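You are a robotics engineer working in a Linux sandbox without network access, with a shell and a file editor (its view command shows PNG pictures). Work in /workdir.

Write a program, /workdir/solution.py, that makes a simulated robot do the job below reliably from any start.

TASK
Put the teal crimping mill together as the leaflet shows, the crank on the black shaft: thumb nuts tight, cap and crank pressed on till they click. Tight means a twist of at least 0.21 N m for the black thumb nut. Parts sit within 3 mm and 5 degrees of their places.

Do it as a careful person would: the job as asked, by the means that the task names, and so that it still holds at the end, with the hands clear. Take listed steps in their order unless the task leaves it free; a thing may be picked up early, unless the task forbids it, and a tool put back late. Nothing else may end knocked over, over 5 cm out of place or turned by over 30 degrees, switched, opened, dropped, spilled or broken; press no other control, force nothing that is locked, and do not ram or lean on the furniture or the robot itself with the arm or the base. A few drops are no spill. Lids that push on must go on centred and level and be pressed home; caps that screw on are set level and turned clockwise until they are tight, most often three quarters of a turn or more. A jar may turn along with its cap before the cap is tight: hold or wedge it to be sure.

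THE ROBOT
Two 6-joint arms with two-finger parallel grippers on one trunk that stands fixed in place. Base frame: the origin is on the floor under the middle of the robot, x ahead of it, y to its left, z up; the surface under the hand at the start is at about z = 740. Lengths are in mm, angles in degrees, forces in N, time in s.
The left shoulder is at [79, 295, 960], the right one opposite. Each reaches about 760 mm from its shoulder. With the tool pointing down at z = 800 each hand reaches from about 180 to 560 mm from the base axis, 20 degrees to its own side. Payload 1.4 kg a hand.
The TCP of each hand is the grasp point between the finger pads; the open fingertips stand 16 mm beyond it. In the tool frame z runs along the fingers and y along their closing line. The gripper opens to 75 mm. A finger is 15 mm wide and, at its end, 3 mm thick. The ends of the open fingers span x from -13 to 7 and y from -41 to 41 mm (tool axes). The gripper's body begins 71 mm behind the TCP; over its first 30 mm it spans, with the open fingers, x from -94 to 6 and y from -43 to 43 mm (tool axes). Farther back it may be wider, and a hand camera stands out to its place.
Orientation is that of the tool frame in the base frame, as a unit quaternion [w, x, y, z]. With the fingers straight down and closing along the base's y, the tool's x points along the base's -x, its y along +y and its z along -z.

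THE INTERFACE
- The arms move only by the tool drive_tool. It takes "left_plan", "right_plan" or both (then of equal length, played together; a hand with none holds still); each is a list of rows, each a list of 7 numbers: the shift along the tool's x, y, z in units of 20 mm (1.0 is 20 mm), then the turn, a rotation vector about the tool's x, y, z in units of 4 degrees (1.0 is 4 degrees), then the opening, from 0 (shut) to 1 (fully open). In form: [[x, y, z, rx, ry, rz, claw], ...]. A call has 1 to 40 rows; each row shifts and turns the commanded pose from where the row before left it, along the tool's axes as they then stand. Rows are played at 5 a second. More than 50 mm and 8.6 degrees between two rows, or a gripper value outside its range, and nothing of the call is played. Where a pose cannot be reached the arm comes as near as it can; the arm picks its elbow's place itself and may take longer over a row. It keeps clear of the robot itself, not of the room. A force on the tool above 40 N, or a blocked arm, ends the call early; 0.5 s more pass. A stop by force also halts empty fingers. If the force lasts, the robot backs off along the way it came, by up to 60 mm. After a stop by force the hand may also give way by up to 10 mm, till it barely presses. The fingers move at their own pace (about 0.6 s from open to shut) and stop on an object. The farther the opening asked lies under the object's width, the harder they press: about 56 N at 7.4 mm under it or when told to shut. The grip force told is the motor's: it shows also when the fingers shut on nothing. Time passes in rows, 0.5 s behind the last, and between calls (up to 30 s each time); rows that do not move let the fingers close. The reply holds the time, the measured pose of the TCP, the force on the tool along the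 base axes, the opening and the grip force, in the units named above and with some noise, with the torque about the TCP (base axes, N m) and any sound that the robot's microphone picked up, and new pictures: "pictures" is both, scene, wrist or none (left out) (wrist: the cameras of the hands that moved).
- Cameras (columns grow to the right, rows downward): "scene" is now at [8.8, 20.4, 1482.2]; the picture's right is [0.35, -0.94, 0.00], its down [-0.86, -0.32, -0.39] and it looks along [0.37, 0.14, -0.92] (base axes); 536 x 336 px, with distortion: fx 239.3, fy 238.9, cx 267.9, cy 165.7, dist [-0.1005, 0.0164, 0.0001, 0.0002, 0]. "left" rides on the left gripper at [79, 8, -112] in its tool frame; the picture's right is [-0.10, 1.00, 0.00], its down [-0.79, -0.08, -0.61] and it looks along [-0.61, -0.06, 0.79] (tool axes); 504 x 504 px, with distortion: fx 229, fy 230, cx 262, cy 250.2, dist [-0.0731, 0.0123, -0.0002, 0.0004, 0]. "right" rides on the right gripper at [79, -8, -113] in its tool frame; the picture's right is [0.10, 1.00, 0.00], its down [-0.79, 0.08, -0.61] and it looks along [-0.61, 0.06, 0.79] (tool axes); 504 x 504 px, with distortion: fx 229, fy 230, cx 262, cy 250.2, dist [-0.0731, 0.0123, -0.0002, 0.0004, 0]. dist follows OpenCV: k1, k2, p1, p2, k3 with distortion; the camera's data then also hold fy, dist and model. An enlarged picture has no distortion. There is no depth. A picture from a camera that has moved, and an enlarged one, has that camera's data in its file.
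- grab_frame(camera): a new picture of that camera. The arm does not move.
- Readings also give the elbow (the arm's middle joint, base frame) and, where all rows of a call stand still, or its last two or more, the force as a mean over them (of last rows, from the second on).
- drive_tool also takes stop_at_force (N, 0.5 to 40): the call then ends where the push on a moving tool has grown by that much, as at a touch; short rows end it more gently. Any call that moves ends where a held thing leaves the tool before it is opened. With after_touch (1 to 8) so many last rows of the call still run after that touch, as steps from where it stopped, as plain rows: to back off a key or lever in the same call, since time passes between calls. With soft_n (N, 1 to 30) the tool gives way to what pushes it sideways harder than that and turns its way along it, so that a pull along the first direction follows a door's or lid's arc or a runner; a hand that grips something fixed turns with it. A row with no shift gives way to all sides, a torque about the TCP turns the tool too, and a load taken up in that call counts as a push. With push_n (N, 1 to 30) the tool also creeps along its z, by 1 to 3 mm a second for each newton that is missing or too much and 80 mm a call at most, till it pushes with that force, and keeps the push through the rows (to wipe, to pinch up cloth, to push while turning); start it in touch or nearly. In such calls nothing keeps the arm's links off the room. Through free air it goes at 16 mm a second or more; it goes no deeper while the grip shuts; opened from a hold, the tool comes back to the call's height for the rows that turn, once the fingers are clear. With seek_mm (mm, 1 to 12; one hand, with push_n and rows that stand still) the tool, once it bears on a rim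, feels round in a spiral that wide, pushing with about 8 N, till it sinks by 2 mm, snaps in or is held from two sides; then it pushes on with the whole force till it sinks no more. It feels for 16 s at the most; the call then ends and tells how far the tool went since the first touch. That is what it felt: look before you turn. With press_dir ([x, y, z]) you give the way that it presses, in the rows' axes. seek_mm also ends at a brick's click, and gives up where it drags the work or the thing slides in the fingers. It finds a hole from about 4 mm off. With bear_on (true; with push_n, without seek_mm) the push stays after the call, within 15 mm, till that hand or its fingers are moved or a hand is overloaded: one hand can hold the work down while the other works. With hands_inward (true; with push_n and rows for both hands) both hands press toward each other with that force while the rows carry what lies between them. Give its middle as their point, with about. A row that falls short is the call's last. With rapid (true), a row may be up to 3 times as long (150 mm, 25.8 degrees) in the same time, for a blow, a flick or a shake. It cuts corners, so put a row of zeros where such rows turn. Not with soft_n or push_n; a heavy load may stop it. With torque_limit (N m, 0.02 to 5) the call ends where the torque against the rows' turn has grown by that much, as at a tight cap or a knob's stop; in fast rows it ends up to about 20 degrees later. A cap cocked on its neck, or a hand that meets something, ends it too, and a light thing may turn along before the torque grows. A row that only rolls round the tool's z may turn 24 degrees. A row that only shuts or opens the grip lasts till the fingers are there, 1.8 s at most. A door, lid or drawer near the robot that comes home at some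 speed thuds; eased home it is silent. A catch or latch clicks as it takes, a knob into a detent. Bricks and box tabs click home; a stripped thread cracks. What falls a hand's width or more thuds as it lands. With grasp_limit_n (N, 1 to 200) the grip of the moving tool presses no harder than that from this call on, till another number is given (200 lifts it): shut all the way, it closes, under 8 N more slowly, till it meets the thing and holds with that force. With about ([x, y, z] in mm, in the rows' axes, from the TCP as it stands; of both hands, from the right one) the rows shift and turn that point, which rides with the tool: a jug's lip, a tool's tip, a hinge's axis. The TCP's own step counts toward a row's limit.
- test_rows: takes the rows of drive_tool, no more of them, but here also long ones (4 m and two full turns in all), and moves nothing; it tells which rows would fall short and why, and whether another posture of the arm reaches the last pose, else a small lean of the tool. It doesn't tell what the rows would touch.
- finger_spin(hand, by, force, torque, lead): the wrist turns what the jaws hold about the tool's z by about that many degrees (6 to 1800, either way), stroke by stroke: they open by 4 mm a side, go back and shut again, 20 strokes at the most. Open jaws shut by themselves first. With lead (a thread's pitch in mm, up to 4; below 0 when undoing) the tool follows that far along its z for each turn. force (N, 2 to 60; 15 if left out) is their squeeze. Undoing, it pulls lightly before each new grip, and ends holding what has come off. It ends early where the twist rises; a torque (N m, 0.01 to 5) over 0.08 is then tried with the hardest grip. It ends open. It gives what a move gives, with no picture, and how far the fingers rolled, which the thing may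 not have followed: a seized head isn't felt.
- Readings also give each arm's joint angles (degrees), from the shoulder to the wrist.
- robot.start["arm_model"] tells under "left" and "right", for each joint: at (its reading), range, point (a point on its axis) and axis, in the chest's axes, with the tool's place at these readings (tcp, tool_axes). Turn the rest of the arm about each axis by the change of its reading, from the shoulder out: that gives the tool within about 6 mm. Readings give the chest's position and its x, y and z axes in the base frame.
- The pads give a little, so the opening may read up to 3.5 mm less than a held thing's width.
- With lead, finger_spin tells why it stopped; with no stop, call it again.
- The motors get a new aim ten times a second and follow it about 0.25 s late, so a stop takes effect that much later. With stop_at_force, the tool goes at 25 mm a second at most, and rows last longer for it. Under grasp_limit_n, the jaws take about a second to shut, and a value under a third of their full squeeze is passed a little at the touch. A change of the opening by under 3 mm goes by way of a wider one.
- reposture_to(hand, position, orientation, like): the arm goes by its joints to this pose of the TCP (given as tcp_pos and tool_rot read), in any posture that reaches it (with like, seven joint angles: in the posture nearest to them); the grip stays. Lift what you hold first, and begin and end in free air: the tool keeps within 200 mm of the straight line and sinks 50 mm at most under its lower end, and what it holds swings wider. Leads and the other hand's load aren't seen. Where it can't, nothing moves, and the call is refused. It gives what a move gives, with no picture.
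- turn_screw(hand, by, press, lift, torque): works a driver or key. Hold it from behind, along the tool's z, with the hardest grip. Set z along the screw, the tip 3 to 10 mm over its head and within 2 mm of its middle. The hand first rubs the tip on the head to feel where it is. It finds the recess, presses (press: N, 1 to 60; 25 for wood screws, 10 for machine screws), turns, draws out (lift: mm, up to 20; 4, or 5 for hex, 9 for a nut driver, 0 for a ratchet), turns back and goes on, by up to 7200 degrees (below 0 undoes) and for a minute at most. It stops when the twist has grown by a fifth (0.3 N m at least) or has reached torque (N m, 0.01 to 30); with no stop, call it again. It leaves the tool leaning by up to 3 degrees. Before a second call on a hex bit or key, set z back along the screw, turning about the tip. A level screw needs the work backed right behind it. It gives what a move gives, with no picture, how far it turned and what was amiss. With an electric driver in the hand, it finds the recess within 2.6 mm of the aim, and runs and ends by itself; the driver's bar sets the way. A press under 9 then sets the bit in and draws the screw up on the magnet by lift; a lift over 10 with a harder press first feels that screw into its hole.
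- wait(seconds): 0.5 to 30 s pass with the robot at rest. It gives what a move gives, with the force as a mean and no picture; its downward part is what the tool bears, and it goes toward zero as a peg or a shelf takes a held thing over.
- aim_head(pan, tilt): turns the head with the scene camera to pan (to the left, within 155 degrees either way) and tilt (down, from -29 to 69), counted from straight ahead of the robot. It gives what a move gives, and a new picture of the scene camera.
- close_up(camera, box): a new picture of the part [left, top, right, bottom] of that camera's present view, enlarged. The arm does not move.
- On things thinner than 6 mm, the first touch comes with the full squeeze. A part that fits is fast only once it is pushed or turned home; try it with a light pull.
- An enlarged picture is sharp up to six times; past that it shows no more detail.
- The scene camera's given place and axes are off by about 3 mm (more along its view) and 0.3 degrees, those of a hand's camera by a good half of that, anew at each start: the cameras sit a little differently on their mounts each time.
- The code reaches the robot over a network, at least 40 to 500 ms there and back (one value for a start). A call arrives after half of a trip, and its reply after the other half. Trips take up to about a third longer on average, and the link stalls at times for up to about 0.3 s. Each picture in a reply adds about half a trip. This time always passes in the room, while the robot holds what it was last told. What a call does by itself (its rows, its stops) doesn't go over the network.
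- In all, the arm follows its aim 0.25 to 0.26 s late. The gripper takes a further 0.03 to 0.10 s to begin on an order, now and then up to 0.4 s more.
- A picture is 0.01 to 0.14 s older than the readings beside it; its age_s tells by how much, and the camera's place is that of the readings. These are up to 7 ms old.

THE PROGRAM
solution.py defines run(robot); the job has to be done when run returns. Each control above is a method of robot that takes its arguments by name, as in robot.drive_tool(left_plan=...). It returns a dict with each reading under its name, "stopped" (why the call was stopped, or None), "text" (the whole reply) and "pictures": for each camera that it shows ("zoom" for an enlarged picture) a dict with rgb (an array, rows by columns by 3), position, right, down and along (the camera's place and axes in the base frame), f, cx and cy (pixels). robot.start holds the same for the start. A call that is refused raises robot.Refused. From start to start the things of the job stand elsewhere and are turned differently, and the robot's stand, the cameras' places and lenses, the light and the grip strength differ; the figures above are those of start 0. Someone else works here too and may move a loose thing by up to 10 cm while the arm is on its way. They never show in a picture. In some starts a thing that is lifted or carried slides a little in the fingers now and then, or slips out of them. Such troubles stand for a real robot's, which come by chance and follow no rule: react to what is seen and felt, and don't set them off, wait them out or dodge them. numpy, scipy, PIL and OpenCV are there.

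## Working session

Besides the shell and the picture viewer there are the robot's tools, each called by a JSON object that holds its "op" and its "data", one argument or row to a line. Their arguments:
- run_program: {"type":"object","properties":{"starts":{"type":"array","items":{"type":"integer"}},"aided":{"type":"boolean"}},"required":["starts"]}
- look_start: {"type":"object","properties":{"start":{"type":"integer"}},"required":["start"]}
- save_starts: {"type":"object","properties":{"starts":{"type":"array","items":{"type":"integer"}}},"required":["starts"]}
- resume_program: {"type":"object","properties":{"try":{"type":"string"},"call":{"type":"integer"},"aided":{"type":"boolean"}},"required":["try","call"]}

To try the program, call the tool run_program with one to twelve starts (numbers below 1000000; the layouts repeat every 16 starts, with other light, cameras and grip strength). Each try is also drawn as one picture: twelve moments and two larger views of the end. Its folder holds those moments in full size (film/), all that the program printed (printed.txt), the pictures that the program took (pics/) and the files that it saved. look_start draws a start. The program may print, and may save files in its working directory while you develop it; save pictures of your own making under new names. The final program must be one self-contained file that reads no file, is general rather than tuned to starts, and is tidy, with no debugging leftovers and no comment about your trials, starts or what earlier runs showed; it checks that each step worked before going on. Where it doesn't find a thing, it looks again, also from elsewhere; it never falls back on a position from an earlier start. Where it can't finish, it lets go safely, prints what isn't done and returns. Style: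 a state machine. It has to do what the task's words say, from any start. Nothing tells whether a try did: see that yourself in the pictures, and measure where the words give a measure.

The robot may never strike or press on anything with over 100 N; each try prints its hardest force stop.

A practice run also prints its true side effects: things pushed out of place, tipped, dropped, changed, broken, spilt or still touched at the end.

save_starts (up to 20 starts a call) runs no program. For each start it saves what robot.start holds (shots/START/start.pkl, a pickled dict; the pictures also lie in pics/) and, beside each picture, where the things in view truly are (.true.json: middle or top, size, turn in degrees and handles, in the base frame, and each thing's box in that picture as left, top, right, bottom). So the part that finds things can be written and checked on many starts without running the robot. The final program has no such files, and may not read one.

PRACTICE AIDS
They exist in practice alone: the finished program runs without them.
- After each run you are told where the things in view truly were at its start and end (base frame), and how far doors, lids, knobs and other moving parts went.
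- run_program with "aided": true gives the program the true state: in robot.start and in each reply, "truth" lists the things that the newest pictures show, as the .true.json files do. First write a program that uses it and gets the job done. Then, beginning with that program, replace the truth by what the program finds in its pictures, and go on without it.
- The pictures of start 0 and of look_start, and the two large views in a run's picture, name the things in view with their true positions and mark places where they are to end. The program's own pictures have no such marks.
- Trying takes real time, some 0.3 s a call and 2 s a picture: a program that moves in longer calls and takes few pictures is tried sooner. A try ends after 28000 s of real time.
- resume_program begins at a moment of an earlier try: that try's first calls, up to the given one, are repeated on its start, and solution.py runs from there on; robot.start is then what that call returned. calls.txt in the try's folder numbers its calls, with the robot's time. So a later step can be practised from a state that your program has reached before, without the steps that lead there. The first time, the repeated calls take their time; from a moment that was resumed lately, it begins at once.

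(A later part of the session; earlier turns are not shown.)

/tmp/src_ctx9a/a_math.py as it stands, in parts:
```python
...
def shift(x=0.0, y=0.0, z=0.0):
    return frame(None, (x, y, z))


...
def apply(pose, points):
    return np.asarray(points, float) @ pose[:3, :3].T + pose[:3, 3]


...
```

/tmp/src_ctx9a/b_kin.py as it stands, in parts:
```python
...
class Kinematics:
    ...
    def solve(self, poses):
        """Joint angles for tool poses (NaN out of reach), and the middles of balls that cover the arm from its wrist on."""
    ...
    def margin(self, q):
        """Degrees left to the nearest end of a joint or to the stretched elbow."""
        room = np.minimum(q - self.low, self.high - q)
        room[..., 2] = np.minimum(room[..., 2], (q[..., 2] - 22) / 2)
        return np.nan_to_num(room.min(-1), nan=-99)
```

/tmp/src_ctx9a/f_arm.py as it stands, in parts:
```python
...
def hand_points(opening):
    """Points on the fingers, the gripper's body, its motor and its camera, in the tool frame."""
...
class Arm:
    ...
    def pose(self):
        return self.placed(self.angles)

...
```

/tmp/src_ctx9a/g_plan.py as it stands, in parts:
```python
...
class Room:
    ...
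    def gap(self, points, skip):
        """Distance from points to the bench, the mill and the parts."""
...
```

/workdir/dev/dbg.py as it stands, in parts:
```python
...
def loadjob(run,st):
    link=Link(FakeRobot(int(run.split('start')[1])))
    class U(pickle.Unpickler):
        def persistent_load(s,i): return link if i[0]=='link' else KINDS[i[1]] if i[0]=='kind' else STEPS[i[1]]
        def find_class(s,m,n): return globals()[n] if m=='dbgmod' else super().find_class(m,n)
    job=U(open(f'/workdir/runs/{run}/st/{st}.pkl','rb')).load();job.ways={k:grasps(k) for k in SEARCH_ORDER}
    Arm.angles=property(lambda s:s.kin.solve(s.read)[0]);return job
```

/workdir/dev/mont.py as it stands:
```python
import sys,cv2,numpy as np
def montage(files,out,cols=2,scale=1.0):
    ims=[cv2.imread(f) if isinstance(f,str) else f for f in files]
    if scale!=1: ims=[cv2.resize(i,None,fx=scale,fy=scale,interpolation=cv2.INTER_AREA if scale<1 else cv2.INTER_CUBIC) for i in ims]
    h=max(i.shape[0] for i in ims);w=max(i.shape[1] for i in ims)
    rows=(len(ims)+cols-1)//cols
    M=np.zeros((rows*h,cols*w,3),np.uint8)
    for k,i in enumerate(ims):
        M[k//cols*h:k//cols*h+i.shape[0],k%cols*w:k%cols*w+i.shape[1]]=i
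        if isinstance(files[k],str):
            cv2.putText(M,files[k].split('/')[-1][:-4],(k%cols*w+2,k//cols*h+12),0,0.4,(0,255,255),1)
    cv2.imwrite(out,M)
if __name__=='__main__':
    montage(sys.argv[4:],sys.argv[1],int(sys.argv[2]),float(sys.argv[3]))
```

```bash
cd /workdir; cat dev/src/g_plan.py
```

```text
# ---------------------------------------------------------------- planning

APPROACH, NARROW, LOOSE, RELEASE, STANDOFF = 16.0, 7.0, 10.0, 6.0, 32.0
UPRIGHT_WRIST, TIPPED, SHOVE = 12.0, 12.0, 38.0


class Room:
    """What the hands have to keep clear of."""

    CELL, CORNER, SIZE = 4.0, np.array([140.0, -660.0]), (170, 330)
    BOARD, LOW, TALL = 12.0, 27.0, 170.0

    def __init__(self, parts):
        self.parts, self.mill = parts, Part(MILL)
        self.low = self.tall = self.open = self.holders = None
        self.shunned = []

    def bodies(self, *skip):
        return [part.body for part in (self.mill, *self.parts) if part.pose is not None and part not in skip]

    def chart(self, survey):
        """Map what stands on the bench besides the parts: their wooden holders are low, the rest counts as tall."""
        if self.holders is None:
            self.holders = [part.middle for part in self.parts if part.kind in (BLACK, BRIDGE) and part.seen]
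        cells = np.stack(np.meshgrid(*map(np.arange, self.SIZE), indexing="ij"), -1) * self.CELL + self.CORNER
        pixels, raised = (survey.view.project(np.dstack([cells, np.full(self.SIZE, height)])).astype(np.float32)
                          for height in (BENCH, BENCH + self.BOARD))
        known = survey.covered(self.bodies(), 7)
        things = (survey.bare == 0) & ~known & ~survey.view.masked
        wood = things & (paint_map(survey.rgb, "wood") > 0.5)
        wood = cv2.morphologyEx(np.uint8(wood), cv2.MORPH_OPEN, disc(3))
        holders = cv2.dilate(cv2.morphologyEx(wood, cv2.MORPH_OPEN, disc(12)), disc(5)) > 0
        tall = cv2.morphologyEx(np.uint8(things & ~holders), cv2.MORPH_OPEN, disc(14))
        bare = cv2.remap(np.uint8(survey.bare), pixels, None, cv2.INTER_NEAREST)
        wood = cv2.remap(wood, pixels, None, cv2.INTER_NEAREST) & cv2.remap(wood, raised, None, cv2.INTER_NEAREST)
        tall = cv2.remap(tall, pixels, None, cv2.INTER_NEAREST, borderMode=cv2.BORDER_REPLICATE)
        front = np.flatnonzero(bare.any(1))[0] + 3
        wood[:front] = tall[:front] = 0
        near = np.any([np.linalg.norm(cells - spot[:2], axis=-1) < 150 for spot in self.holders] or [wood], 0)
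        tall |= cv2.morphologyEx(wood, cv2.MORPH_OPEN, disc(2)) & ~near
        self.low, self.tall, self.open = (
            self.CELL * (cv2.distanceTransform(1 - mask, cv2.DIST_L2, 3) - cv2.distanceTransform(mask, cv2.DIST_L2, 3))
            for mask in (wood, tall, 1 - bare))

    def lookup(self, chart, points):
        index = np.clip(np.rint((points[..., :2] - self.CORNER) / self.CELL).astype(int), 0, np.array(self.SIZE) - 1)
        return chart[index[..., 0], index[..., 1]]

    def clutter_gap(self, points):
        height = points[..., 2] - BENCH
        low = np.maximum(self.lookup(self.low, points), height - self.LOW)
        return np.minimum(np.where((low < 0) & (height < self.BOARD), 4 * low, low),
                          np.maximum(self.lookup(self.tall, points) + 0.2 * height, height - self.TALL))

    @staticmethod
    def trunk_gap(points):
        """Distance to the bar that carries the arms, less the room that the robot keeps round it."""
        return np.hypot(np.maximum(points[..., 0] - 150, 0), np.maximum(points[..., 2] - 845, 0)) - 15

    def gap(self, points, skip):
        """Distance from points to the bench, the mill and the parts."""
        gap = points[..., 2] - BENCH
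        for solids, pose in self.bodies(*skip):
            near = np.linalg.norm(points - pose[:3, 3], axis=-1) < (75 if solids in SMALL else 170)
            if near.any():
                gap[near] = np.minimum(gap[near], body_gap(solids, apply(inverse(pose), points[near])))
        return gap

    def resting_poses(self, kind, rests, eye, point, skip):
        """The poses in which a part may rest on the bench or the mill, with its mark in line with an eye and a point."""
        poses, tests = [], []
        for floor in (BENCH, BENCH + BASE_TOP, BENCH + BRIDGE_TOP):
            for pose in [shift(z=floor) @ turn(z=yaw) @ rest for rest in rests for yaw in kind.yaws(rest, 20)]:
                mark = apply(pose, kind.mark)
                poses.append(shift(*(in_line(eye, point, mark[2]) - mark)) @ pose)
                middle = apply(poses[-1], kind.middle)
                tests.append([middle, (*middle[:2], floor)])
        gaps = self.gap(np.array(tests), skip)
        return [pose for pose, (free, afloat) in zip(poses, gaps) if free > 1 and afloat < 3]

    def measure(self, arm, poses, opening, skip, load=()):
        """For tool poses: the gaps left to things and to clutter, and how far from the fingertips each gap lies."""
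        points = np.vstack([hand_points(opening), *load])
        spots = np.einsum("nij,kj->nki", poses[:, :3, :3], points) + poses[:, None, :3, 3]
        limb, upper = np.split(arm.solve(poses)[1], [len(arm.kin.GIRTHS)], 1)
        own = np.linalg.norm(spots[:, :, None] - upper[:, None], axis=-1).min(2) - arm.kin.UPPER_GIRTH
        spots, girth = np.concatenate([spots, limb], 1), np.r_[np.zeros(len(points)), arm.kin.GIRTHS]
        lever = np.tile(np.r_[np.hypot(points[:, 0], points[:, 2] - TIP), 200 + 0 * arm.kin.GIRTHS], (len(poses), 1))
        gap = np.minimum(self.gap(spots, skip), self.trunk_gap(spots - (arm.pose - arm.read)[:3, 3])) - girth
        gap[:, :len(points)] = np.minimum(gap[:, :len(points)], own)
        balls = np.vstack([np.c_[apply(part.pose, part.kind.balls[:, :3]), part.kind.balls[:, 3]]
                           for part in (self.mill, *self.parts) if part.pose is not None and part not in skip])
        local = np.einsum("nji,nkj->nki", poses[:, :3, :3], balls[:, :3] - poses[:, None, :3, 3])
        return (np.c_[gap, hand_gap(local, opening) - balls[:, 3]], self.clutter_gap(spots) - girth,
                np.c_[lever, np.minimum(np.hypot(local[..., 0], local[..., 2] - TIP), 200)])

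    def cost(self, arm, poses, opening, skip):
        """How awkward each tool pose is; infinite where it is out of reach or touches something."""
        cost, margin = np.full(len(poses), np.inf), arm.kin.margin(arm.solve(poses)[0])
        lowest = (poses[:, 2, :3] @ hand_points(opening).T).min(1) + poses[:, 2, 3]
        reached = (margin > 3) & (lowest > BENCH)
        if reached.any():
            gap, clutter, lever = self.measure(arm, poses[reached], opening, skip)
            slack = ((gap - 0.7 - 0.04 * lever) / (3 + 0.1 * lever)).min(1)
            lever = lever[:, :clutter.shape[1]]
            clutter = np.maximum(1 - (clutter - 0.7 - 0.04 * lever) / (3 + 0.1 * lever), 0) * (0.3 + lever / 100)
            cost[reached] = (2 * ramp(margin[reached], 14, 3) ** 2 + np.where(slack < 0, np.inf, ramp(slack, 1, 0) ** 2)
                             + clutter.max(1) + 3 * clutter.mean(1))
        for name, pose, weight in self.shunned:
            turned = np.linalg.norm(poses[:, :3, :3] - pose[:3, :3], axis=(1, 2)) * 40
            apart = np.hypot(np.linalg.norm(poses[:, :3, 3] - pose[:3, 3], axis=1), turned)
            cost += weight * ramp(apart, 40, 10) * (name == arm.name)
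        return cost

    def blindness(self, arm, tools, aims, skip):
        """For each tool pose, the cost of things that stand between the camera and the origin of an aim."""
        eyes, spots = (tools @ arm.lens_pose)[:, None, :3, 3], aims[:, None, :3, 3]
        return 3 * ramp(self.gap(spots + unit(eyes - spots) * np.arange(28, 130, 8)[:, None], skip).min(1), 8, 0)

    def free_places(self, part):
        """Poses in which a part may be put down on the open bench."""
        kind, spots, places = part.kind, [], []
        stages = kind.stages + kind.tipped * int(part.overturned)
        grid = np.array([(x, y, BENCH + 14) for x in range(230, 520, 12) for y in range(-300, 301, 12)], float)
        merit = np.minimum(self.lookup(self.open, grid), kind.size + 45) - np.linalg.norm(grid[:, :2] - (300, 0), axis=1) / 12
        for spot in grid[np.argsort(-merit)]:
            if len(spots) < 4 and all(np.linalg.norm(spot - other) > 90 for other in spots):
                poses = [shift(*spot[:2], BENCH) @ turn(z=yaw) @ rest for rest in stages for yaw in kind.yaws(rest, 30)]
                prints = [apply(pose, kind.points) * (1, 1, 0) + spot[2] * UP for pose in poses]
                free = [pose for pose, points in zip(poses, prints)
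                        if min(self.lookup(self.open, points).min(), self.gap(points, [part]).min()) > 11]
                spots += [spot] * bool(free)
                places += free
        return places

    def shoves(self, arms, part):
        """Ways to push a part into the open with shut fingers, as cost, arm and the tool's poses along the way."""
        points, ways = apply(part.pose, part.kind.points), []
        floor = points[:, 2].min()
        solid = apply(part.pose, np.vstack([solid.core for solid in part.kind.solids]))
        stances = list(itertools.product(range(0, 360, 30), (-25, 0, 20, 40)))
        for way in circle((0, 0, 0), 1, 16)[:, :3]:
            if min(self.gap(solid + way * length, [part]).min() for length in (8, 20, SHOVE)) < 1:
                continue
            line = part.middle - way * np.arange(part.kind.size + 12, 0, -1)[:, None]
            line[:, 2] = floor + 4
            start = line[np.argmax(body_gap(part.kind.solids, apply(inverse(part.pose), line)) < 12)]
            tools = np.array([[tool_pose(start + offset, yaw, lean) @ shift(z=-TIP) for yaw, lean in stances]
                              for offset in (30 * UP, 0, way * SHOVE / 2, way * (SHOVE + 5))])
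            cramped = ramp(self.gap(points + way * SHOVE + 25 * UP, [part]).min(), 30, 0)
            cramped += ramp(self.lookup(self.open, points + way * SHOVE).min(), 15, -15)
            for arm in arms:
                costs = sum(self.cost(arm, poses, 0, [part] * (index > 1)) for index, poses in enumerate(tools))
                costs += 1.5 * (tools[0, :, :3, 0] @ way < -0.3)
                ways.append((costs.min() + 4 * cramped, arm, tools[:, costs.argmin()]))
        return [way for way in ways if np.isfinite(way[0])]

    def route(self, arm, goal):
        """Joint angles along a free way for the hand and what it holds, or None."""
        ends = np.array([arm.pose, goal])
        load = [apply(arm.grip, arm.part.kind.points[::4])] if arm.part else []

        def gaps(poses):
            gap, clutter, _ = self.measure(arm, poses, max(arm.width, arm.opening), [arm.part], load)
            return np.minimum(gap.min(1), clutter.min(1) + 5)

        def spare(a, b):
            poses = np.array([arm.placed(q) for q in between(a, b, 4)])
            from_ends = np.linalg.norm(poses[:, None, :3, 3] - ends[:, :3, 3], axis=-1)
            return (gaps(poses) - np.minimum((end_gaps - 3 + 0.12 * from_ends).min(1), 22)).min()

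        end_gaps, knots, exits = gaps(ends), arm.solve(ends)[0], []
        if np.isnan(knots).any():
            return None
        for end, knot in zip(ends, knots):
            inward = unit(arm.kin.base[:2] - end[:2, 3])
            offsets = np.array([(*back, rise) for rise in (0, 20, 45, 80, 130, 190)
                                for back in ((0, 0), 70 * inward, (-70, 0), 150 * inward)])
            vias = arm.solve(np.array([shift(*offset) @ end for offset in offsets]))[0]
            vias = np.clip(vias, arm.kin.low + 2, arm.kin.high - 2)
            exits.append([(q, spare(knot, q), 0.3 * rise * bool(load))
                          for q, rise in zip(vias, offsets[:, 2]) if arm.kin.margin(q) > 0])
        pairs = [(np.abs(np.diff([knots[0], a, b, knots[1]], axis=0))[:, :4].max(1).sum() - 30 * min(c, d, 0) + e + f,
                  a, b, min(c, d)) for a, c, e in exits[0] for b, d, f in exits[1]]
        best, way = -6, None
        for _, a, b, outer in sorted(pairs, key=lambda pair: pair[0])[:260]:
            least = min(outer, spare(a, b)) if outer > best else outer
            if least > best:
                best, way = least, np.vstack([between(knots[0], a, 1), between(a, b, 1), between(b, knots[1], 1)])
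            if best > -1:
                break
        return way


def between(a, b, step):
    return np.linspace(a, b, int(np.abs(b - a).max() / step) + 2)[1:]


def body_gap(solids, points):
    return np.min([solid.distance(points) for solid in solids], 0)


SMALL = [kind.solids for kind in (BUSH, NUT, GEAR, CAP)]


class Grasp:
    """The tool's pose in the frame of a part, the part's width there and how much the grasp is disliked.

    A rough grasp only serves to take the part out of a tight place.
    """

    def __init__(self, pose, width, cost, rough=False):
        self.pose, self.width, self.cost, self.rough = pose, width, cost, rough


def pinch(point, lean, width, depth, floor=None, spin=0.0, cost=0.0):
    """A grasp at a point on an upright axis, depth beyond the TCP, with the fingertips kept above a floor."""
    pose = tool_pose(point, spin, lean) @ shift(-lean / 15 if abs(lean) < 45 else 0, 0, -depth)
    if floor is not None and abs(lean) <= 90:
        pose = shift(z=max(0, floor - apply(pose, TIP_CORNERS)[:, 2].min())) @ pose
    return Grasp(pose, width, cost + min(abs(lean - UPRIGHT_WRIST) / 30, 1.5) ** 2 * 0.6)


def crosswise(point, side, lean, width, depth, floor=None, spin=0.0, cost=0.0):
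    """A grasp from the side of a part, with the closing line along its z axis."""
    return Grasp(shift(*point) @ turn(x=side) @ pinch((0, 0, 0), lean, width, depth, floor, spin).pose, width, cost)


def off_the_bench(kind, way):
    """The grasp drawn back so far that the fingertips clear the bench in each rest in which it comes from above."""
    pose = way.pose
    for stand in [rest @ turn(z=spin) for rest in kind.rests + kind.tipped for spin in ((0,) if kind.symmetry else (90, -90))]:
        up = (stand @ pose)[2, :3] * (1, 0, 1)
        if up[2] < -0.45 and up[0] < 0.6:
            pose = pose @ shift(*up / (up @ up) * max(0, 1.8 - apply(stand @ pose, TIP_CORNERS)[:, 2].min()))
    return Grasp(pose, way.width, way.cost, way.rough)


def grasps(kind):
    """The ways to hold a kind of part; those of round parts may be spun about the part's axis."""
    steep, flat, top = (12, 0, 22, 32, 44, -12, -25), (-60, -48, 60, 90, -90), kind.points[:, 2].max()
    if kind in (SILVER, BLACK):
        ways = [pinch((0, 0, top - 14), lean, 7.8, 0) for lean in steep]
        ways += [pinch((0, 0, z), lean, 28.4, 6, cost=z / 200) for lean in (*flat, 68) for z in (45, 62)]
        ways += [pinch((0, 0, 50), lean, 28.4, 11, cost=1.5) for lean in (90, -90, 70, -70, 115, -115)]
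        rough = [pinch((0, 0, z), lean, width, 9) for lean in (90, -90, 60, -60, 120, -120)
                 for z, width in ((7, 7.8), (28, 28.4), (70, 28.4), (88, 7.8), (top - 8, 7.8))]
    elif kind is BRIDGE:
        ways = [pinch((0, 0, 4), lean, 32, 7, floor, spin, cost) for lean in steep for spin in (90, -90)
                for floor, cost in ((-2.5, 0), (2, 1))]
        rough = [pinch((0, y, 4), lean, 32, 7, 1.5, spin, abs(y) / 60) for lean in (0, 25, 45, -25)
                 for spin in (90, -90) for y in (-66, -40, 40, 66)]
    elif kind is CRANK:
        ways = [pinch((x, 0, z), lean, 18, depth, spin=spin, cost=abs(lean) / 90) for x, z in ((0, 9), (44, 37))
                for lean, depth in ((60, 11.5), (75, 10.5), (90, 9.5), (-60, 11.5), (-75, 10.5), (-90, 9.5), (110, 11))
                for spin in (90, -90)]
        ways += [crosswise((x, 0, 20.5), side, lean, 5, 9, -5.5, spin, 1 + (lean / 45) ** 2)
                 for side in (90, -90) for x, spin in ((21, 180), (25, 0)) for lean in (0, 20, 35, -20)]
        ways += [pinch((0, 0, 13), lean, 18, 9, 6, 180, 1) for lean in (-20, 0, 20)]
        rough = [pinch((x, 0, z), lean, 18, 10, spin=spin) for x, z, leans in ((0, 7, (150, -135)), (44, 40, (25, 50)))
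                 for lean in leans for spin in (0, 90, 180, -90)]
        rough += [pinch((x, 0, z), lean, 18, 9.5, spin=spin) for x, z in ((0, 9), (44, 37)) for lean in (90, -90)
                  for spin in (60, 120, -60, -120)]
    else:
        z, width, floor = {BUSH: (13, 22, 9.3), NUT: (10, 28, 3), GEAR: (11, 18, 8.5), CAP: (6, 16, 2.2)}[kind]
        ways = [pinch((0, 0, z), lean, width, 9, floor) for lean in (*steep, *flat)]
        over = 3 if kind is GEAR else z
        ways += [pinch((0, 0, over), lean, 29.5 if kind is GEAR else width, 10, cost=0.5)
                 for lean in (-30, 75, 120, 150, 170, -150, -135)]
        if kind is BUSH:
            ways += [pinch((0, 0, z), lean, width, 9, floor + 2.7, cost=0.4) for lean in (0, 12, 32, 38, 44)]
        rough = [crosswise((0, 0, top / 2), 90, lean, top, 11, spin=spin) for lean in (0, 30) for spin in (0, 180)]
    ways = [off_the_bench(kind, way) for way in ways + [Grasp(way.pose, way.width, way.cost + 3, True) for way in rough]]
    return [way for way in ways if all(body_gap(kind.solids, apply(way.pose, hand_points(way.width + gape))).min() > -0.3
                                       for gape in (2.5, APPROACH))]


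def level_axes(tool):
    """Level directions for a tool pose: away from the hand's camera, and along the closing line."""
    ahead = unit(np.cross(tool[:3, 1], UP))
    return np.array([ahead, np.cross(UP, ahead)])


def tipped(tool, degrees):
    """The turn that tips an upright part, held in this way, forward about the edge of its foot."""
    ahead, across = level_axes(tool)
    return shift(*7 * ahead) @ turn(*degrees * across) @ shift(*-7 * ahead)


class Reach:
    """For a part at each of some poses, each hand and each grasp: the cost, and the part's best spin for it.

    The fingers stand wider than the part by gape; a part that is being seated comes down from rise over its pose.
    """

    def __init__(self, room, arms, part, poses, ways, gape, rise=30, seating=False, spin=10):
        spins = [turn(z=degrees) for degrees in range(0, 360 if part.kind.symmetry == 0 else 1, spin)]
        stands = np.array([pose @ spun for pose in poses for spun in spins])
        self.cost = np.full((len(poses), len(arms), len(ways)), np.inf)
        self.stand = np.zeros((*self.cost.shape, 4, 4))
        for (i, arm), (j, way) in itertools.product(enumerate(arms), enumerate(ways)):
            if seating and way.rough:
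                continue
            tools, opening = stands @ way.pose, way.width + gape
            cost = room.cost(arm, tools, opening, [part])
            others = [tools @ shift(z=-STANDOFF), shift(z=rise) @ tools]
            if seating and part.kind is BUSH:
                others.append(stands @ shift(z=6) @ tipped(way.pose, TIPPED) @ way.pose)
            for other in others:
                good = np.isfinite(cost)
                cost[good] += 0.3 * room.cost(arm, other[good], opening, [part])
            good = np.isfinite(cost)
            cost[good] += room.blindness(arm, tools[good], stands[good] @ shift(*part.kind.middle), [part])
            cost = cost.reshape(len(poses), -1)
            self.cost[:, i, j] = cost.min(1)
            self.stand[:, i, j] = stands[np.arange(len(poses)) * len(spins) + cost.argmin(1)]
```

```bash
cd /workdir; cat dev/trace.py | head -120; cat dev/tr.sh; cat dev/dbgmk.sh; cat dev/mk.sh; tail -60 runs/039_start105/trace.txt | cut -c1-260
```

```text
# ---- development tracing
import pickle,os,time,sys,traceback
np.set_printoptions(precision=1,suppress=True,linewidth=200)
_T=open('trace.txt','w') if os.getcwd()!='/workdir' else sys.stdout
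_N=[0,0];_J=[None];_R=[]
def say(*a):
    print(*a,file=_T,flush=True)
def _overlay(view,solids,pose,others,name):
    im=np.clip(view.rgb[:,:,::-1],0,255).astype(np.uint8).copy()
    for u in Outline(view,solids,pose,list(others)).pixels: cv2.circle(im,tuple(np.int32(u*16)),14,(255,0,255),-1,cv2.LINE_AA,4)
    os.makedirs('ov',exist_ok=True);cv2.imwrite(f'ov/{name}.jpg',im)
_align=align
def align(views,solids,pose,prior,others=(),tries=1200):
    fit=_align(views,solids,pose,prior,others,tries)
    if views[0].size[0]<600:
        who=sys._getframe(1).f_code.co_name;who=sys._getframe(2).f_code.co_name if who[0]=='<' else who;_N[1]+=1
        say(f'    {_N[0]:03d}_{_N[1]} {who} sup {fit.support:.2f} n{fit.count} d',difference(fit.pose,pose))
        _overlay(views[0],solids,fit.pose,others,f'{_N[0]:03d}_{_N[1]}_{who}')
        J=_J[0];m=J.move if J else None
        with open('fits.pkl','ab') as f: pickle.dump(dict(id=f'{_N[0]:03d}_{_N[1]}',who=who,kind=next((k.name for k in KINDS if k.solids is solids),'mill'),pose=pose,fit=fit.pose,prior=prior,support=fit.support,
            views=[dict(f=v.focal[0],c=v.centre+.5,pose=v.pose.copy(),tool=v.screens[0][1].copy() if v.screens else None,width=getattr(v,'width',None),read=getattr(v,'read',None)) for v in views],done=len(J.done) if J else 0,mill=J.room.mill.pose if J else None,truth=list(_R)),f)
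    return fit
_attach=Arm.attach
def _tattach(self,view):
    view.width=self.width
    if not hasattr(view,'read'): view.read=view.pose.copy()
    return _attach(self,view)
Arm.attach=_tattach
_call=Link.call
def _tcall(self,control,**kw):
    J=_J[0];r=_call(self,control,**kw);_N[0]+=1;_N[1]=0
    if control=='test_rows':
        if 'short' in r['text']: say('  test',r['text'][-230:])
    elif control not in('close_up','grab_frame'):
        t=[l for l in r['text'].split('\n') if l and not l.startswith(('left_','right_','chest','head','t:','pictures','truth')) and 'joints allow' not in l]
        h='left' if 'left_plan' in kw or kw.get('hand')=='left' else 'right'
        o={k:(np.round(v,2).tolist() if k!='hand' else v) for k,v in kw.items() if not k.endswith('_plan')}
        if h+'_width' in r: say(f'  {_N[0]:03d} {control[:6]} {h[0]} n{len(kw.get(h+"_plan",[]))}',o or '','F',np.array(r[h+'_wrist_force']),'w',r[h+'_width'],*t)
    if 'truth' in r and r['truth']: _R[:]=r['truth']['things'] if isinstance(r['truth'],dict) else r['truth']
    return r
Link.call=_tcall
_glide=Arm.glide
def _tglide(self,knots,force=None,**o):
    r=_glide(self,knots,force,**o)
    if force is None:
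        d=difference(self.kin.forward(knots[-1]),self.read)
        if np.linalg.norm(d)>3: say('      residual',d,'sag',self.sag)
    return r
Arm.glide=_tglide
_fp=Crew.find_parts
def _tfp(self,survey):
    _fp(self,survey)
    if self.unseen():
        say('      unseen',[p.kind.name for p in self.unseen()]);os.makedirs('ov',exist_ok=True)
        cv2.imwrite(f'ov/{_N[0]:03d}_survey.png',np.clip(survey.view.rgb[:,:,::-1],0,255).astype(np.uint8))
        v=survey.view;pickle.dump((np.clip(v.rgb,0,255).astype(np.uint8),v.focal,v.centre,v.dist,v.pose),open(f'ov/{_N[0]:03d}_survey.pkl','wb'))
Crew.find_parts=_tfp
def _traced(self,state):
    name=state.__name__;_J[0]=self;m=self.move
    save(self,name);say(f'{name} [{_N[0]}] t={self.link.reading["t"]:.0f}',self.todo[0].name if self.todo else '')
    if name=='survey' and len(self.done)>=STOP: return None
    try: r=state()
    except Trouble as e: say('  !!',e);raise
    m=self.move
    if name in('survey','examine','search') and self.todo and self.troubles>0:
        for t in _R:
            if self.step.kind.name in t['name']: say('    truth',t['centre'],'tilt',t['tilt'],'yaw',t['yaw'],'z',t['foot_top_z'])
        for p in self.loose():
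            if p.pose is not None: say('    believed',p.middle,'tilt',round(angle(p.pose[:3,2],UP)),'glimpsed'*(p.glimpsed_from is not None),'propped'*p.propped,'unseen'*(not p.seen))
    if name=='plan' and m: say('   ',round(m.cost,1),m.arm.name,'final' if m.final else 'stage','lean',round(angle(m.way.pose[:3,2],-UP)),'w',m.way.width,'rough'*m.way.rough,'narrow'*(m.gape<10),'from',m.part.pose[:3,3],'to',m.target[:3,3],round(heading(m.target[:2,0])))
    elif m and m.part.pose is not None and self.todo:
        p=m.arm.pose@m.arm.grip if m.arm.part else m.part.pose
        say('    = off target',difference(p,levelled(m.part.kind,p,m.target)),*(('grip',difference(m.arm.grip,levelled(m.part.kind,m.arm.grip,inverse(m.way.pose)))) if m.arm.part else ()))
        near=[t for t in _R if m.part.kind.name in t['name']]
        if near and name!='carry':
            t=min(near,key=lambda t:np.linalg.norm(t['centre']-apply(p,m.part.kind.middle)));say('    truth',t['centre'],'tilt',t['tilt'],'yaw',t['yaw'],'z',t['foot_top_z'],'believed',apply(p,m.part.kind.middle))
    return r
KINDS=[MILL,*SEARCH_ORDER]
class _P(pickle.Pickler):
    def persistent_id(s,o):
        if isinstance(o,Link): return ('link',0)
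        if isinstance(o,Kind): return ('kind',KINDS.index(o))
        if isinstance(o,Step): return ('step',STEPS.index(o))
        if isinstance(o,(Job,Arm,Room,Part,Move,Grasp)): return None
sys.modules.setdefault('dbgmod',type(sys)('dbgmod'))
for _c in list(globals().values()):
    if isinstance(_c,type) and _c.__module__==__name__: _c.__module__='dbgmod';setattr(sys.modules['dbgmod'],_c.__name__,_c)
def save(job,name):
    os.makedirs('st',exist_ok=True)
    with open(f'st/{_N[0]}_{name}.pkl','wb') as f: _P(f).dump(job)
def load(robot,path):
    link=Link(robot)
    class U(pickle.Unpickler):
        def persistent_load(s,i): return link if i[0]=='link' else KINDS[i[1]] if i[0]=='kind' else STEPS[i[1]]
    _N[0]=int(os.path.basename(path).split('_')[0]);job=U(open(path,'rb')).load();job.ways={k:grasps(k) for k in SEARCH_ORDER};[a.take_reading() for a in job.arms if 'left_tcp_pos' in robot.start];return job
def run(robot):
    try:
        if RESUME:
            job=load(robot,RESUME);name=os.path.basename(RESUME)[:-4].split('_',1)[1]
            if 'experiment' in globals(): experiment(job)
            else: job.run(getattr(job,name))
        else:
            job=Job(robot);_J[0]=job
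            if 'setup' in globals() and setup(job): return
            job.run()
    except Exception: say(traceback.format_exc()[-900:]);print('crashed')
#!/bin/bash
# show the trace of the last (or given) run from a pattern on; V=1 shows drive calls too
cd /workdir; d=${2:-$(ls -d runs/* | tail -1)}; echo $d
sed -n "/${1:-.}/,\$p" $d/trace.txt | sed -E 's/ +/ /g; s/\[ /[/g; s/ \]/]/g; s/drive_ //; s/sight_//; s/-0\. /0 /g; s/-0\.\]/0]/g; s/([0-9])\.( |\])/\1\2/g' | cut -c1-${W:-220} | ( [ -n "$V" ] && cat || grep -vE '^ [0-9]+ [lr] n[0-9]+ F \[[^]]*\] w [0-9.]+$' )
#!/bin/bash
# usage: [STOP=n] dbgmk.sh [state-pickle] [experiment.py]  -> traced solution.py
cd /workdir; python - "$@" <<'P'
import sys,re,glob,os
src=''.join(open(f).read() for f in sorted(glob.glob('dev/src/*.py')))
assert src.count('state = state()')==1
src=src.replace('state = state()','state = _traced(self, state)')
res=repr('/workdir/'+sys.argv[1]) if len(sys.argv)>1 and sys.argv[1]!='-' else None
open('solution.py','w').write(src+f'\nRESUME={res}\nSTOP={os.environ.get("STOP",99)}\n'+(open(sys.argv[2]).read() if len(sys.argv)>2 else '')+open('dev/trace.py').read())
P
python -m py_compile solution.py
#!/bin/bash
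# build solution.py from the sources (without say lines) plus the given extra files
cd /workdir; (cat dev/src/*.py | grep -v "^ *say("; [ $# -gt 0 ] && cat "$@") > solution.py; python -c "import solution"
examine [604] t=1306 crank (right)
  605 drive_ r n26  F [ 1.5  1.7 -0.2] w 74.8
      residual [-4.2 -1.1 -0.5 -0.1  0.6  0.1] sag [-0.2  0.4 -0.4  0.8 -0.1 -0.4]
  606 drive_ r n1  F [ 4.9  1.6 -0.8] w 74.8
    607_1 best_fit sup 0.61 n97 d [-0.5  0.3  2.6  0.1  0.  -0.3]
    607_2 best_fit sup 0.63 n97 d [-2.   0.1  1.8  0.   0.  -0.1]
    607_3 best_fit sup 0.34 n98 d [-0.5 -3.1  0.2 -0.1 -0.1  5.7]
    607_4 best_fit sup 0.33 n101 d [-0.6  3.7 -0.3  0.  -0.1  1.3]
    607_5 best_fit sup 0.14 n118 d [ 0.2 -4.7  0.2 -0.   0.   3.2]
    607_6 best_fit sup 0.24 n112 d [10.8 -2.1  0.5 -0.   0.   6. ]
    607_7 best_fit sup 0.66 n97 d [ 1.5  0.3 -0.8  2.4 -1.7  2.3]
    607_8 best_fit sup 0.64 n95 d [-1.3 -0.3  6.7 -1.8  2.7  0.9]
    607_9 best_fit sup 0.39 n94 d [-0.4 -0.2  1.6 -2.   0.5  2.7]
    607_10 best_fit sup 0.67 n99 d [ 6.   2.2  2.3  0.2 -1.8  3.3]
    607_11 best_fit sup 0.25 n117 d [ 3.1 -1.2  1.4 -0.1 -3.1  9.1]
    607_12 best_fit sup 0.30 n100 d [-8.6  5.8  0.6 -4.1  5.2 -5.3]
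      likeness 0.57/90 0.58/92
plan [607] t=1317 crank (right)
  test  fall short: row 17, 18 (row 17: the arm would meet the other arm; short by 56.0 mm and 8.0 degrees; no clear posture reaches the last pose from here; it does with the tool turned by [-15.0, -3.0, 1.0] degrees about the base axes)
    3.3 left final lean 60 w 18   from [450.9 -99.7 749.3] to [384.3 -75.2 851.7] -75
plan [608] t=1317 crank (right)
    6.0 right final lean 90 w 18   from [450.9 -99.7 749.3] to [384.3 -75.2 851.7] -15
approach [610] t=1317 crank (right)
  611 drive_ r n22  F [1.2 1.1 0.6] w 33.6
    612_1 known_matches sup 0.71 n116 d [ 3.2  5.6 -0.1  0.3  0.1  0.2]
      likeness 0.47/90
  613 drive_ r n1  F [ 1.7  0.4 -0.4] w 33.6
      residual [ 5.8  5.6  6.4  1.1 -1.7  0.1] sag [-0.3 -0.8  0.9 -0.8 -0.3 -0.2]
  !! something holds up the right hand
recover [613] t=1340 crank (right)
  614 wait r n0 {'seconds': 0.5} F [ 4.1  2.5 -0.1] w 33.6
  !! the right arm does not reach there
recover [614] t=1341 crank (right)
  615 wait r n0 {'seconds': 0.5} F [ 3.4  2.2 -0.4] w 33.6
  !! the right arm does not reach there
recover [615] t=1343 crank (right)
  616 wait r n0 {'seconds': 0.5} F [4.4 2.7 0. ] w 33.6
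  !! the right arm does not reach there
recover [616] t=1344 crank (right)
  617 wait r n0 {'seconds': 0.5} F [ 4.7  1.8 -0.9] w 33.6
  !! the right arm does not reach there
recover [617] t=1345 crank (right)
  618 wait r n0 {'seconds': 0.5} F [ 3.4  2.2 -0.5] w 33.6
  !! the right arm does not reach there
recover [618] t=1346 crank (right)
  619 wait r n0 {'seconds': 0.5} F [ 3.6  2.5 -1. ] w 33.6
  !! the right arm does not reach there
recover [619] t=1348 crank (right)
  620 wait r n0 {'seconds': 0.5} F [ 3.7  2.2 -0.5] w 33.6
  !! the right arm does not reach there
recover [620] t=1349 crank (right)
  621 wait r n0 {'seconds': 0.5} F [3.6 2.4 0.2] w 33.6
  !! the right arm does not reach there
recover [621] t=1350 crank (right)
  622 wait r n0 {'seconds': 0.5} F [ 3.8  1.7 -1.3] w 33.6
  !! the right arm does not reach there
  623 wait r n0 {'seconds': 0.5} F [ 4.   2.8 -1.5] w 33.6
  624 drive_ r n40  F [ 0.9 -0.2  1. ] w 33.6
      residual [ 3.4 -2.7  4.7 -0.3  0.1  0.2] sag [-0.   0.4 -0.6  0.5 -0.1 -0.1]
  625 drive_ r n1  F [-0.8  0.7 -0.8] w 33.6
```

```bash
cd /workdir; cat dev/r.sh; cat dev/dbg.py | head -70; ls runs/039_start105/st | tail -5; grep -n "^61[0-4]" runs/039_start105/calls.txt | cut -c1-400
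```

```text
#!/bin/bash
# run a test script with all sources and debug helpers in front
cd /workdir; cat dev/src/*.py dev/dbg.py "$1" > /tmp/run_$$.py; shift; python /tmp/run_$$.py "$@"
import sys,pickle,json,glob,time
sys.path.insert(0,'/workdir/dev')
from mont import montage
np.set_printoptions(precision=2,suppress=True,linewidth=170)
def overlay(view,bodies,others=(),sc=1,crop=None):
    im=cv2.resize(np.clip(view.rgb[:,:,::-1],0,255).astype(np.uint8),None,fx=sc,fy=sc,interpolation=cv2.INTER_CUBIC);U=[]
    for i,(s,p) in enumerate(bodies):
        o=Outline(view,s,p,list(others))
        for u in o.pixels: cv2.circle(im,tuple(np.int32(((u+.5)*sc-.5)*16)),20,[(255,0,255),(0,255,0),(255,255,0)][i%3],-1,cv2.LINE_AA,4);U.append((u+.5)*sc)
    if crop and U:
        U=np.array(U);c=(U.min(0)+U.max(0))/2;w=max(40,(U.max(0)-U.min(0)).max()/2*1.25)
        im=cv2.warpAffine(im,np.array([[crop/2/w,0,crop/2-c[0]*crop/2/w],[0,crop/2/w,crop/2-c[1]*crop/2/w]]),(crop,crop),flags=cv2.INTER_CUBIC)
    return im
def rpose(r,h):
    q=r[h+'_tool_rot'];return frame(Rotation.from_quat([*q[1:],q[0]]).as_matrix(),r[h+'_tcp_pos'])
def loadpic(path):
    import cam;return cam.load(path)
def loadfits(run):
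    out=[]
    with open(run+'/fits.pkl','rb') as f:
        while True:
            try: out.append(pickle.load(f))
            except EOFError: break
    metas=[(p,json.load(open(p))) for p in sorted(glob.glob(run+'/pics/*.json')) if 'true' not in p]
    for e in out:
        for v in e['views']:
            v['path']=min(metas,key=lambda m:abs(m[1]['f']-v['f'])+abs(m[1]['cx']-v['c'][0])+np.abs(m[1]['position']-v['read'][:3,3]).sum())[0]
    return out
def fitviews(e):
    vs=[]
    for v in e['views']:
        w=View(loadpic(v['path']));w.pose=v['pose'].copy();w.screens=[(hand_screens(v['width']),v['tool'])] if v['tool'] is not None else [];vs.append(w)
    return vs
exec(open('/workdir/dev/shapefit2.py').read())
def rawview(t,tool=None,width=55):
    rgb,focal,centre,dist,pose=t
    v=View(dict(rgb=rgb,f=focal[0],fy=focal[1],cx=centre[0]+.5,cy=centre[1]+.5,dist=dist,right=pose[:3,0],down=pose[:3,1],along=pose[:3,2],position=pose[:3,3]))
    if tool is not None: v.screens=[(hand_screens(width),tool)]
    return v
def say(*a): pass
class FakeRobot:
    def __init__(s,n): s.start=pickle.load(open(f'/workdir/shots/{n%16}/start.pkl','rb'))
KINDS=[MILL,*SEARCH_ORDER]
def loadjob(run,st):
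    link=Link(FakeRobot(int(run.split('start')[1])))
    class U(pickle.Unpickler):
        def persistent_load(s,i): return link if i[0]=='link' else KINDS[i[1]] if i[0]=='kind' else STEPS[i[1]]
        def find_class(s,m,n): return globals()[n] if m=='dbgmod' else super().find_class(m,n)
    job=U(open(f'/workdir/runs/{run}/st/{st}.pkl','rb')).load();job.ways={k:grasps(k) for k in SEARCH_ORDER}
    Arm.angles=property(lambda s:s.kin.solve(s.read)[0]);return job
88_release.pkl
8_plan.pkl
91_inspect.pkl
93_finish.pkl
93_survey.pkl
610:610 1332.4 s test_rows
611:611 1338.3 s drive_tool
612:612 1338.6 s close_up
613:613 1340.0 s drive_tool
614:614 1341.3 s wait
```

```bash
cd /workdir; export OMP_NUM_THREADS=1 OPENBLAS_NUM_THREADS=1; cat > /tmp/t1.py <<'E'
for st in ('610_approach','613_recover','614_recover'):
    j=loadjob('039_start105',st);a=j.arms[1]
    print(st,'q',a.angles,'margin',a.kin.margin(a.angles),'sag',a.sag,'pose',a.pose[:3,3],a.pose[:3,2])
print(a.kin.low,a.kin.high)
j=loadjob('039_start105','610_approach');a=j.arms[1];m=j.move
for z in (0,-14,-32):
    t=m.source@m.way.pose@shift(z=z);print(z,a.solve(t)[0],a.kin.margin(a.solve(t)[0]),t[:3,3])
j=loadjob('039_start105','613_recover');a=j.arms[1];m=j.move
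for z in (0,-14,-32):
    t=a.pose@shift(z=z);print(z,a.solve(t)[0],a.kin.margin(a.solve(t)[0]),t[:3,3])
print(j.room.gap(apply(a.pose, hand_points(33)), []).min(), a.error)
print(m.part.pose[:3,3],m.source[:3,3])
E
dev/r.sh /tmp/t1.py; ls runs/039_start105/film | tail -3
```

```text
610_approach q [26.46 60.53 52.   69.53 91.34 28.67] margin 15.001770085030888 sag [-0.27  0.22 -0.37  0.84 -0.16 -0.38] pose [460.49 -73.48 812.79] [ 0.08 -0.   -1.  ]
613_recover q [ 33.13  77.27  26.14  84.86  88.73 -66.07] margin 2.071458274224984 sag [-0.43 -0.47  1.23 -0.27 -0.35 -0.27] pose [483.17 -56.13 783.37] [-0.03 -0.02 -1.  ]
614_recover q [ 33.16  78.02  26.    83.96  88.88 -66.02] margin 2.001671979481568 sag [-0.43 -0.47  1.23 -0.27 -0.35 -0.27] pose [484.87 -55.21 777.31] [-0.02 -0.02 -1.  ]
[-148.  -88.    2.  -88.    2. -118.] [173. 118. 175.  88. 178. 118.]
0 [ 33.09  74.13  38.2   73.79  89.04 -66.02] 8.100864414804512 [486.61 -54.69 758.9 ]
-14 [ 33.09  73.15  36.98  76.    89.04 -66.02] 7.488775381208914 [486.59 -54.69 772.9 ]
-32 [ 33.09  72.27  34.63  79.22  89.04 -66.02] 6.314267622073608 [486.57 -54.71 790.9 ]
0 [ 33.13  77.35  26.    84.93  88.74 -66.08] 1.9979148568620761 [483.17 -56.13 783.37]
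-14 [ 33.12  79.    19.46  89.81  88.74 -66.08] -1.8147591514337051 [483.58 -55.89 797.36]
-32 [ 33.12    nan    nan    nan  88.74 -66.09] -99.0 [484.12 -55.59 815.35]
11.076951275124776 [ -0.07  -0.05  -0.02  -6.3    1.    -2.39 -21.96   2.49   2.74  -0.51  -0.94   0.19  -0.13  -0.04   0.02]
[453.1  -95.75 749.29] [450.87 -99.7  749.32]
09_1084s.png
10_1237s.png
11_1364s.png
```

```bash
cd /workdir; export OMP_NUM_THREADS=1 OPENBLAS_NUM_THREADS=1; python dev/ev.py 039_start10{0,1,2,3,4,6,7,8,9} 039_start11{0,1} | cut -c1-900; grep -c "other arm" runs/039_start*/trace.txt | tr '\n' ' '
```

```text
== 039_start100
== 039_start101
gear (right): exa545 [.17/179 .31/114] sho547 <no hand can take gear from where i> exa556 [.69/91 .31/115] T0 sho558 <no hand can take gear from where i> exa568 [.59/90 .37/116] T0 sho570 <no hand can take gear from where i> exa579 [.58/90 .40/115] T0 sho581 <no hand can take gear from where i> exa590 [.54/0 .55/4] T0 l12 app595 ins608
== 039_start102
bush (right): l25 app56 <brass bush is not where it seemed > exa67 [.10/64 .12/73] <brass bush is not where it seemed > exa77 [.30/1 .31/1] T0 T0 l25N app81 ins92
nut (right): l22 app378 <thumb nut is not where it seemed t> exa391 [.56/0 .56/1] T0 r0 app395 ins407 scr419 tig481
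== 039_start103
== 039_start104
== 039_start106
bridge bar: r22 app181 <right arm does not reach there> exa192 [.76/1 .75/1] T0 r22 app196 ins207
== 039_start107
nut (right): l0 app353 <thumb nut is not where it seemed t> exa365 [.59/0 .60/1] T0 l0 app369 ins381 scr391 tig454
== 039_start108
nut (left): l0 app248 <thumb nut is not where it seemed t> exa259 [.59/1 .59/1] T0 T0 l0 app263 ins277 scr288 tig351
gear (left): r12 app509 <fingers missed gear> exa528 [.15/118 .45/124] T0 T0 r12 l0 r12 l12 app537 ins550
gear (right): exa574 [.43/90 .30/109] sho577 <no hand can take gear from where i> exa587 [.38/118 .35/109] T0 sho590 <no hand can take gear from where i> exa600 [.13/119 .37/123] T0 l135> r135> app606 r0 app611 <fingers missed gear> exa629 [.30/119 .51/122] T0 r135> l135> app635 l0 app640 ins655
== 039_start109
silver (left): sea132 <a silver shafted roller is not fou> sea175 exa183 [.32/90 .43/85] T86 l48 r60> app189 <silver shafted roller is not seen > put197 l60 app214 ins229
== 039_start110
== 039_start111
runs/039_start100/trace.txt:0 runs/039_start101/trace.txt:2 runs/039_start102/trace.txt:0 runs/039_start103/trace.txt:4 runs/039_start104/trace.txt:1 runs/039_start105/trace.txt:1 runs/039_start106/trace.txt:1 runs/039_start107/trace.txt:0 runs/039_start108/trace.txt:5 runs/039_start109/trace.txt:1 runs/039_start110/trace.txt:1 runs/039_start111/trace.txt:0 
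```

```bash
cd /workdir; for s in 100 101 102 103 104 105 106 107 108 109 110 111; do echo -n "$s: snaps $(grep -ciE 'snap|click' runs/039_start$s/trace.txt) twists "; grep -B1 -A0 -E "^ +twist" runs/039_start$s/trace.txt | grep twist | awk '{if($2==2&&NR>1)printf "%s ",l; l=$3} END{printf "%s",l}'; echo " $(tail -1 runs/039_start$s/calls.txt | cut -c1-20)"; done; cat dev/ev.py
```

```text
100: snaps 2 twists 0.58 0.45 767 1486.3 s drive_t
101: snaps 2 twists 0.46 0.37 746 1693.3 s drive_t
102: snaps 2 twists 0.44 0.45 740 1502.6 s drive_t
103: snaps 2 twists 0.44 0.44 672 1359.8 s drive_t
104: snaps 2 twists 0.39 0.46 698 1459.6 s drive_t
105: snaps 1 twists 0.39 0.45 625 1363.5 s drive_t
106: snaps 2 twists 0.45 0.42 684 1283.2 s drive_t
107: snaps 2 twists 0.46 0.41 708 1395.1 s drive_t
108: snaps 2 twists 0.43 0.4 817 1750.0 s drive_t
109: snaps 2 twists 0.45 0.43 810 1668.7 s drive_t
110: snaps 2 twists 0.49 0.42 697 1379.8 s drive_t
111: snaps 2 twists 0.4 0.46 690 1466.4 s drive_t
"""compact story of the troubled steps of runs"""
import sys,re
for run in sys.argv[1:]:
    print('==',run);steps=[];key=None;state=None
    for l in open(f'/workdir/runs/{run}/trace.txt'):
        m=re.match(r'([a-z_]+) \[(\d+)\] t=\d+ (.*)',l)
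        if m:
            state=m[1]
            if m[3]!=key: key=m[3];steps.append([key.replace('shafted roller ','').replace('brass ','').replace('thumb ','')+':'])
            if state in('approach','put_down','examine','search','shove','insert','press','swing','revisit','screw','tighten'): steps[-1].append(state[:3]+m[2])
        elif l.startswith('  !!'): steps[-1].append('<'+re.sub(r'the |stopped in row \d+ \(\w+ hand\): |; the comm.*| hand was stopped','',l[5:].strip())[:34].replace('dropped on purpose','D')+'>')
        elif re.match(r' +[\d.]+ (left|right) (final|stage)',l): w=l.split();steps[-1].append(f'{w[1][0]}{w[4]}{">"*(w[2]=="stage")}{"R"*("rough" in l)}{"N"*("narrow" in l)}')
        elif state=='examine' and l.startswith('      likeness'): steps[-1].append('['+' '.join(l.split()[1:]).replace('0.','.')+']')
        elif state=='examine' and l.startswith('    truth'):
            w=re.search(r'\[(.*?)\] tilt (\d+)',l);p=[round(float(v)) for v in w[1].split(',')]
            if p[2]<800: steps[-1].append(f'T{w[2]}')
        elif 'Error' in l: steps[-1].append(l.strip())
    for s in steps:
        if any(w[0]=='<' for w in s): print(' '.join(s))
```

```bash
cd /workdir; W=170 dev/tr.sh "^survey \[53" runs/039_start101 | grep -v "best_fit" | head -75; ls runs/039_start101/ov | grep -E "^5[4-9]" | tr '\n' ' '
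```

```text
runs/039_start101
survey [536] t=1194 gear (right)
 residual [5.8 0.1 2.7 0 -0.9 0.1] sag [0.5 0.6 -1.4 0.3 0.1 0.2]
 539 aim_he r n0 {'pan': 0, 'tilt': 60} F [0.4 -0.1 -0.5] w 34.6
 found gear 0.43 [502.7 57 771.4] 0.0
 found gear 0.41 [427.5 199 748] 1.0
 found gear 0.23 [690.4 574.5 752.2] -0.5
 found gear 0.15 [693.7 0.6 748] -1.0
 found gear 0.14 [692 -278 752.2] -0.5
 found gear 0.13 [691.3 151 752.2] -0.5
 found gear 0.0 [580.6 549.4 748] -1.0
plan [545] t=1205 gear (right)
examine [545] t=1205 gear (right)
 likeness 0.17/179 0.31/114
plan [547] t=1227 gear (right)
 inf left final lean 12 w 18 from [506 53.6 756.1] to [483.1 70.4 835] 20
shove [547] t=1227 gear (right)
 !! no hand can take the gear from where it lies
recover [547] t=1227 gear (right)
 548 wait r n0 {'seconds': 0.5} F [0 0.6 0.7] w 74.5
survey [548] t=1238 gear (right)
 550 aim_he r n0 {'pan': 0, 'tilt': 60} F [1.3 -0.4 0.6] w 74.5
 found gear 0.43 [502.5 56.8 771.4] 0.0
 found gear 0.41 [427.6 198.9 748] 1.0
 found gear 0.24 [690.1 574 752.2] -0.5
 found gear 0.15 [693.7 0.8 748] -1.0
 found gear 0.14 [691.9 -278.1 752.2] -0.5
 found gear 0.13 [691.3 151.1 752.2] -0.5
 found gear 0.0 [580.3 549.4 748] -1.0
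 truth [478.0, 105.0, 843.0] tilt 0 yaw 42.0 z [835.0, 851.0]
 truth [423.0, 203.0, 748.0] tilt 0 yaw 41.0 z [740.0, 756.0]
 believed [502.5 56.8 771.4] tilt 90 glimpsed propped 
plan [556] t=1246 gear (right)
examine [556] t=1246 gear (right)
 likeness 0.69/91 0.31/115
 truth [478.0, 105.0, 843.0] tilt 0 yaw 42.0 z [835.0, 851.0]
 truth [423.0, 203.0, 748.0] tilt 0 yaw 41.0 z [740.0, 756.0]
 believed [505.5 36.5 771.3] tilt 90 
plan [558] t=1268 gear (right)
 inf left final lean 12 w 18 from [508.1 29 771.4] to [483.1 70.4 835] 20
shove [558] t=1268 gear (right)
 !! no hand can take the gear from where it lies
recover [558] t=1268 gear (right)
 559 wait r n0 {'seconds': 0.5} F [0.9 1 -0.1] w 74.5
survey [559] t=1278 gear (right)
 562 aim_he r n0 {'pan': 0, 'tilt': 60} F [-0.1 -0.2 -0.4] w 74.5
 found gear 0.43 [502.2 56.8 771.4] 0.0
 found gear 0.41 [427.5 198.9 748] 1.0
 found gear 0.21 [691 574.2 752.2] -0.5
 found gear 0.15 [693.7 0.5 748] -1.0
 found gear 0.14 [691.9 -278 752.2] -0.5
 found gear 0.13 [691.3 151 752.2] -0.5
 found gear 0.0 [580.5 549.6 748] -1.0
 truth [478.0, 105.0, 843.0] tilt 0 yaw 42.0 z [835.0, 851.0]
 truth [423.0, 203.0, 748.0] tilt 0 yaw 41.0 z [740.0, 756.0]
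 believed [502.2 56.8 771.4] tilt 90 glimpsed 
plan [568] t=1287 gear (right)
examine [568] t=1287 gear (right)
 likeness 0.59/90 0.37/116
 truth [478.0, 105.0, 843.0] tilt 0 yaw 42.0 z [835.0, 851.0]
 truth [423.0, 203.0, 748.0] tilt 0 yaw 41.0 z [740.0, 756.0]
 believed [509.1 46.4 771.3] tilt 90 
plan [570] t=1308 gear (right)
 inf left final lean 12 w 18 from [511.5 38.8 771.3] to [483.1 70.4 835] 20
shove [570] t=1308 gear (right)
 !! no hand can take the gear from where it lies
recover [570] t=1308 gear (right)
 571 wait r n0 {'seconds': 0.5} F [0.4 -0.3 0.4] w 74.5
survey [571] t=1318 gear (right)
 573 aim_he r n0 {'pan': 0, 'tilt': 60} F [0.2 -0.7 0.2] w 74.5
 found gear 0.45 [502.2 56.8 771.4] 0.0
 found gear 0.41 [427.5 198.9 748] 1.0
 found gear 0.22 [690.7 574.7 752.2] -0.5
 found gear 0.15 [693.8 0.6 748] -1.0
 found gear 0.14 [692.4 -277.9 752.2] -0.5
547_10_best_fit.jpg 547_11_best_fit.jpg 547_1_best_fit.jpg 547_2_best_fit.jpg 547_3_best_fit.jpg 547_4_best_fit.jpg 547_5_best_fit.jpg 547_6_best_fit.jpg 547_7_best_fit.jpg 547_8_best_fit.jpg 547_9_best_fit.jpg 558_10_best_fit.jpg 558_11_best_fit.jpg 558_12_best_fit.jpg 558_1_best_fit.jpg 558_2_best_fit.jpg 558_3_best_fit.jpg 558_4_best_fit.jpg 558_5_best_fit.jpg 558_6_best_fit.jpg 558_7_best_fit.jpg 558_8_best_fit.jpg 558_9_best_fit.jpg 570_10_best_fit.jpg 570_11_best_fit.jpg 570_12_best_fit.jpg 570_1_best_fit.jpg 570_2_best_fit.jpg 570_3_best_fit.jpg 570_4_best_fit.jpg 570_5_best_fit.jpg 570_6_best_fit.jpg 570_7_best_fit.jpg 570_8_best_fit.jpg 570_9_best_fit.jpg 581_10_best_fit.jpg 581_11_best_fit.jpg 581_12_best_fit.jpg 581_1_best_fit.jpg 581_2_best_fit.jpg 581_3_best_fit.jpg 581_4_best_fit.jpg 581_5_best_fit.jpg 581_6_best_fit.jpg 581_7_best_fit.jpg 581_8_best_fit.jpg 581_9_best_fit.jpg 593_10_best_fit.jpg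 593_1_best_fit.jpg 593_2_best_fit.jpg 593_3_best_fit.jpg 593_4_best_fit.jpg 593_5_best_fit.jpg 593_6_best_fit.jpg 593_7_best_fit.jpg 593_8_best_fit.jpg 593_9_best_fit.jpg 597_1_known_matches.jpg 597_2_known_matches.jpg 599_1_known_matches.jpg 599_2_known_matches.jpg 
```

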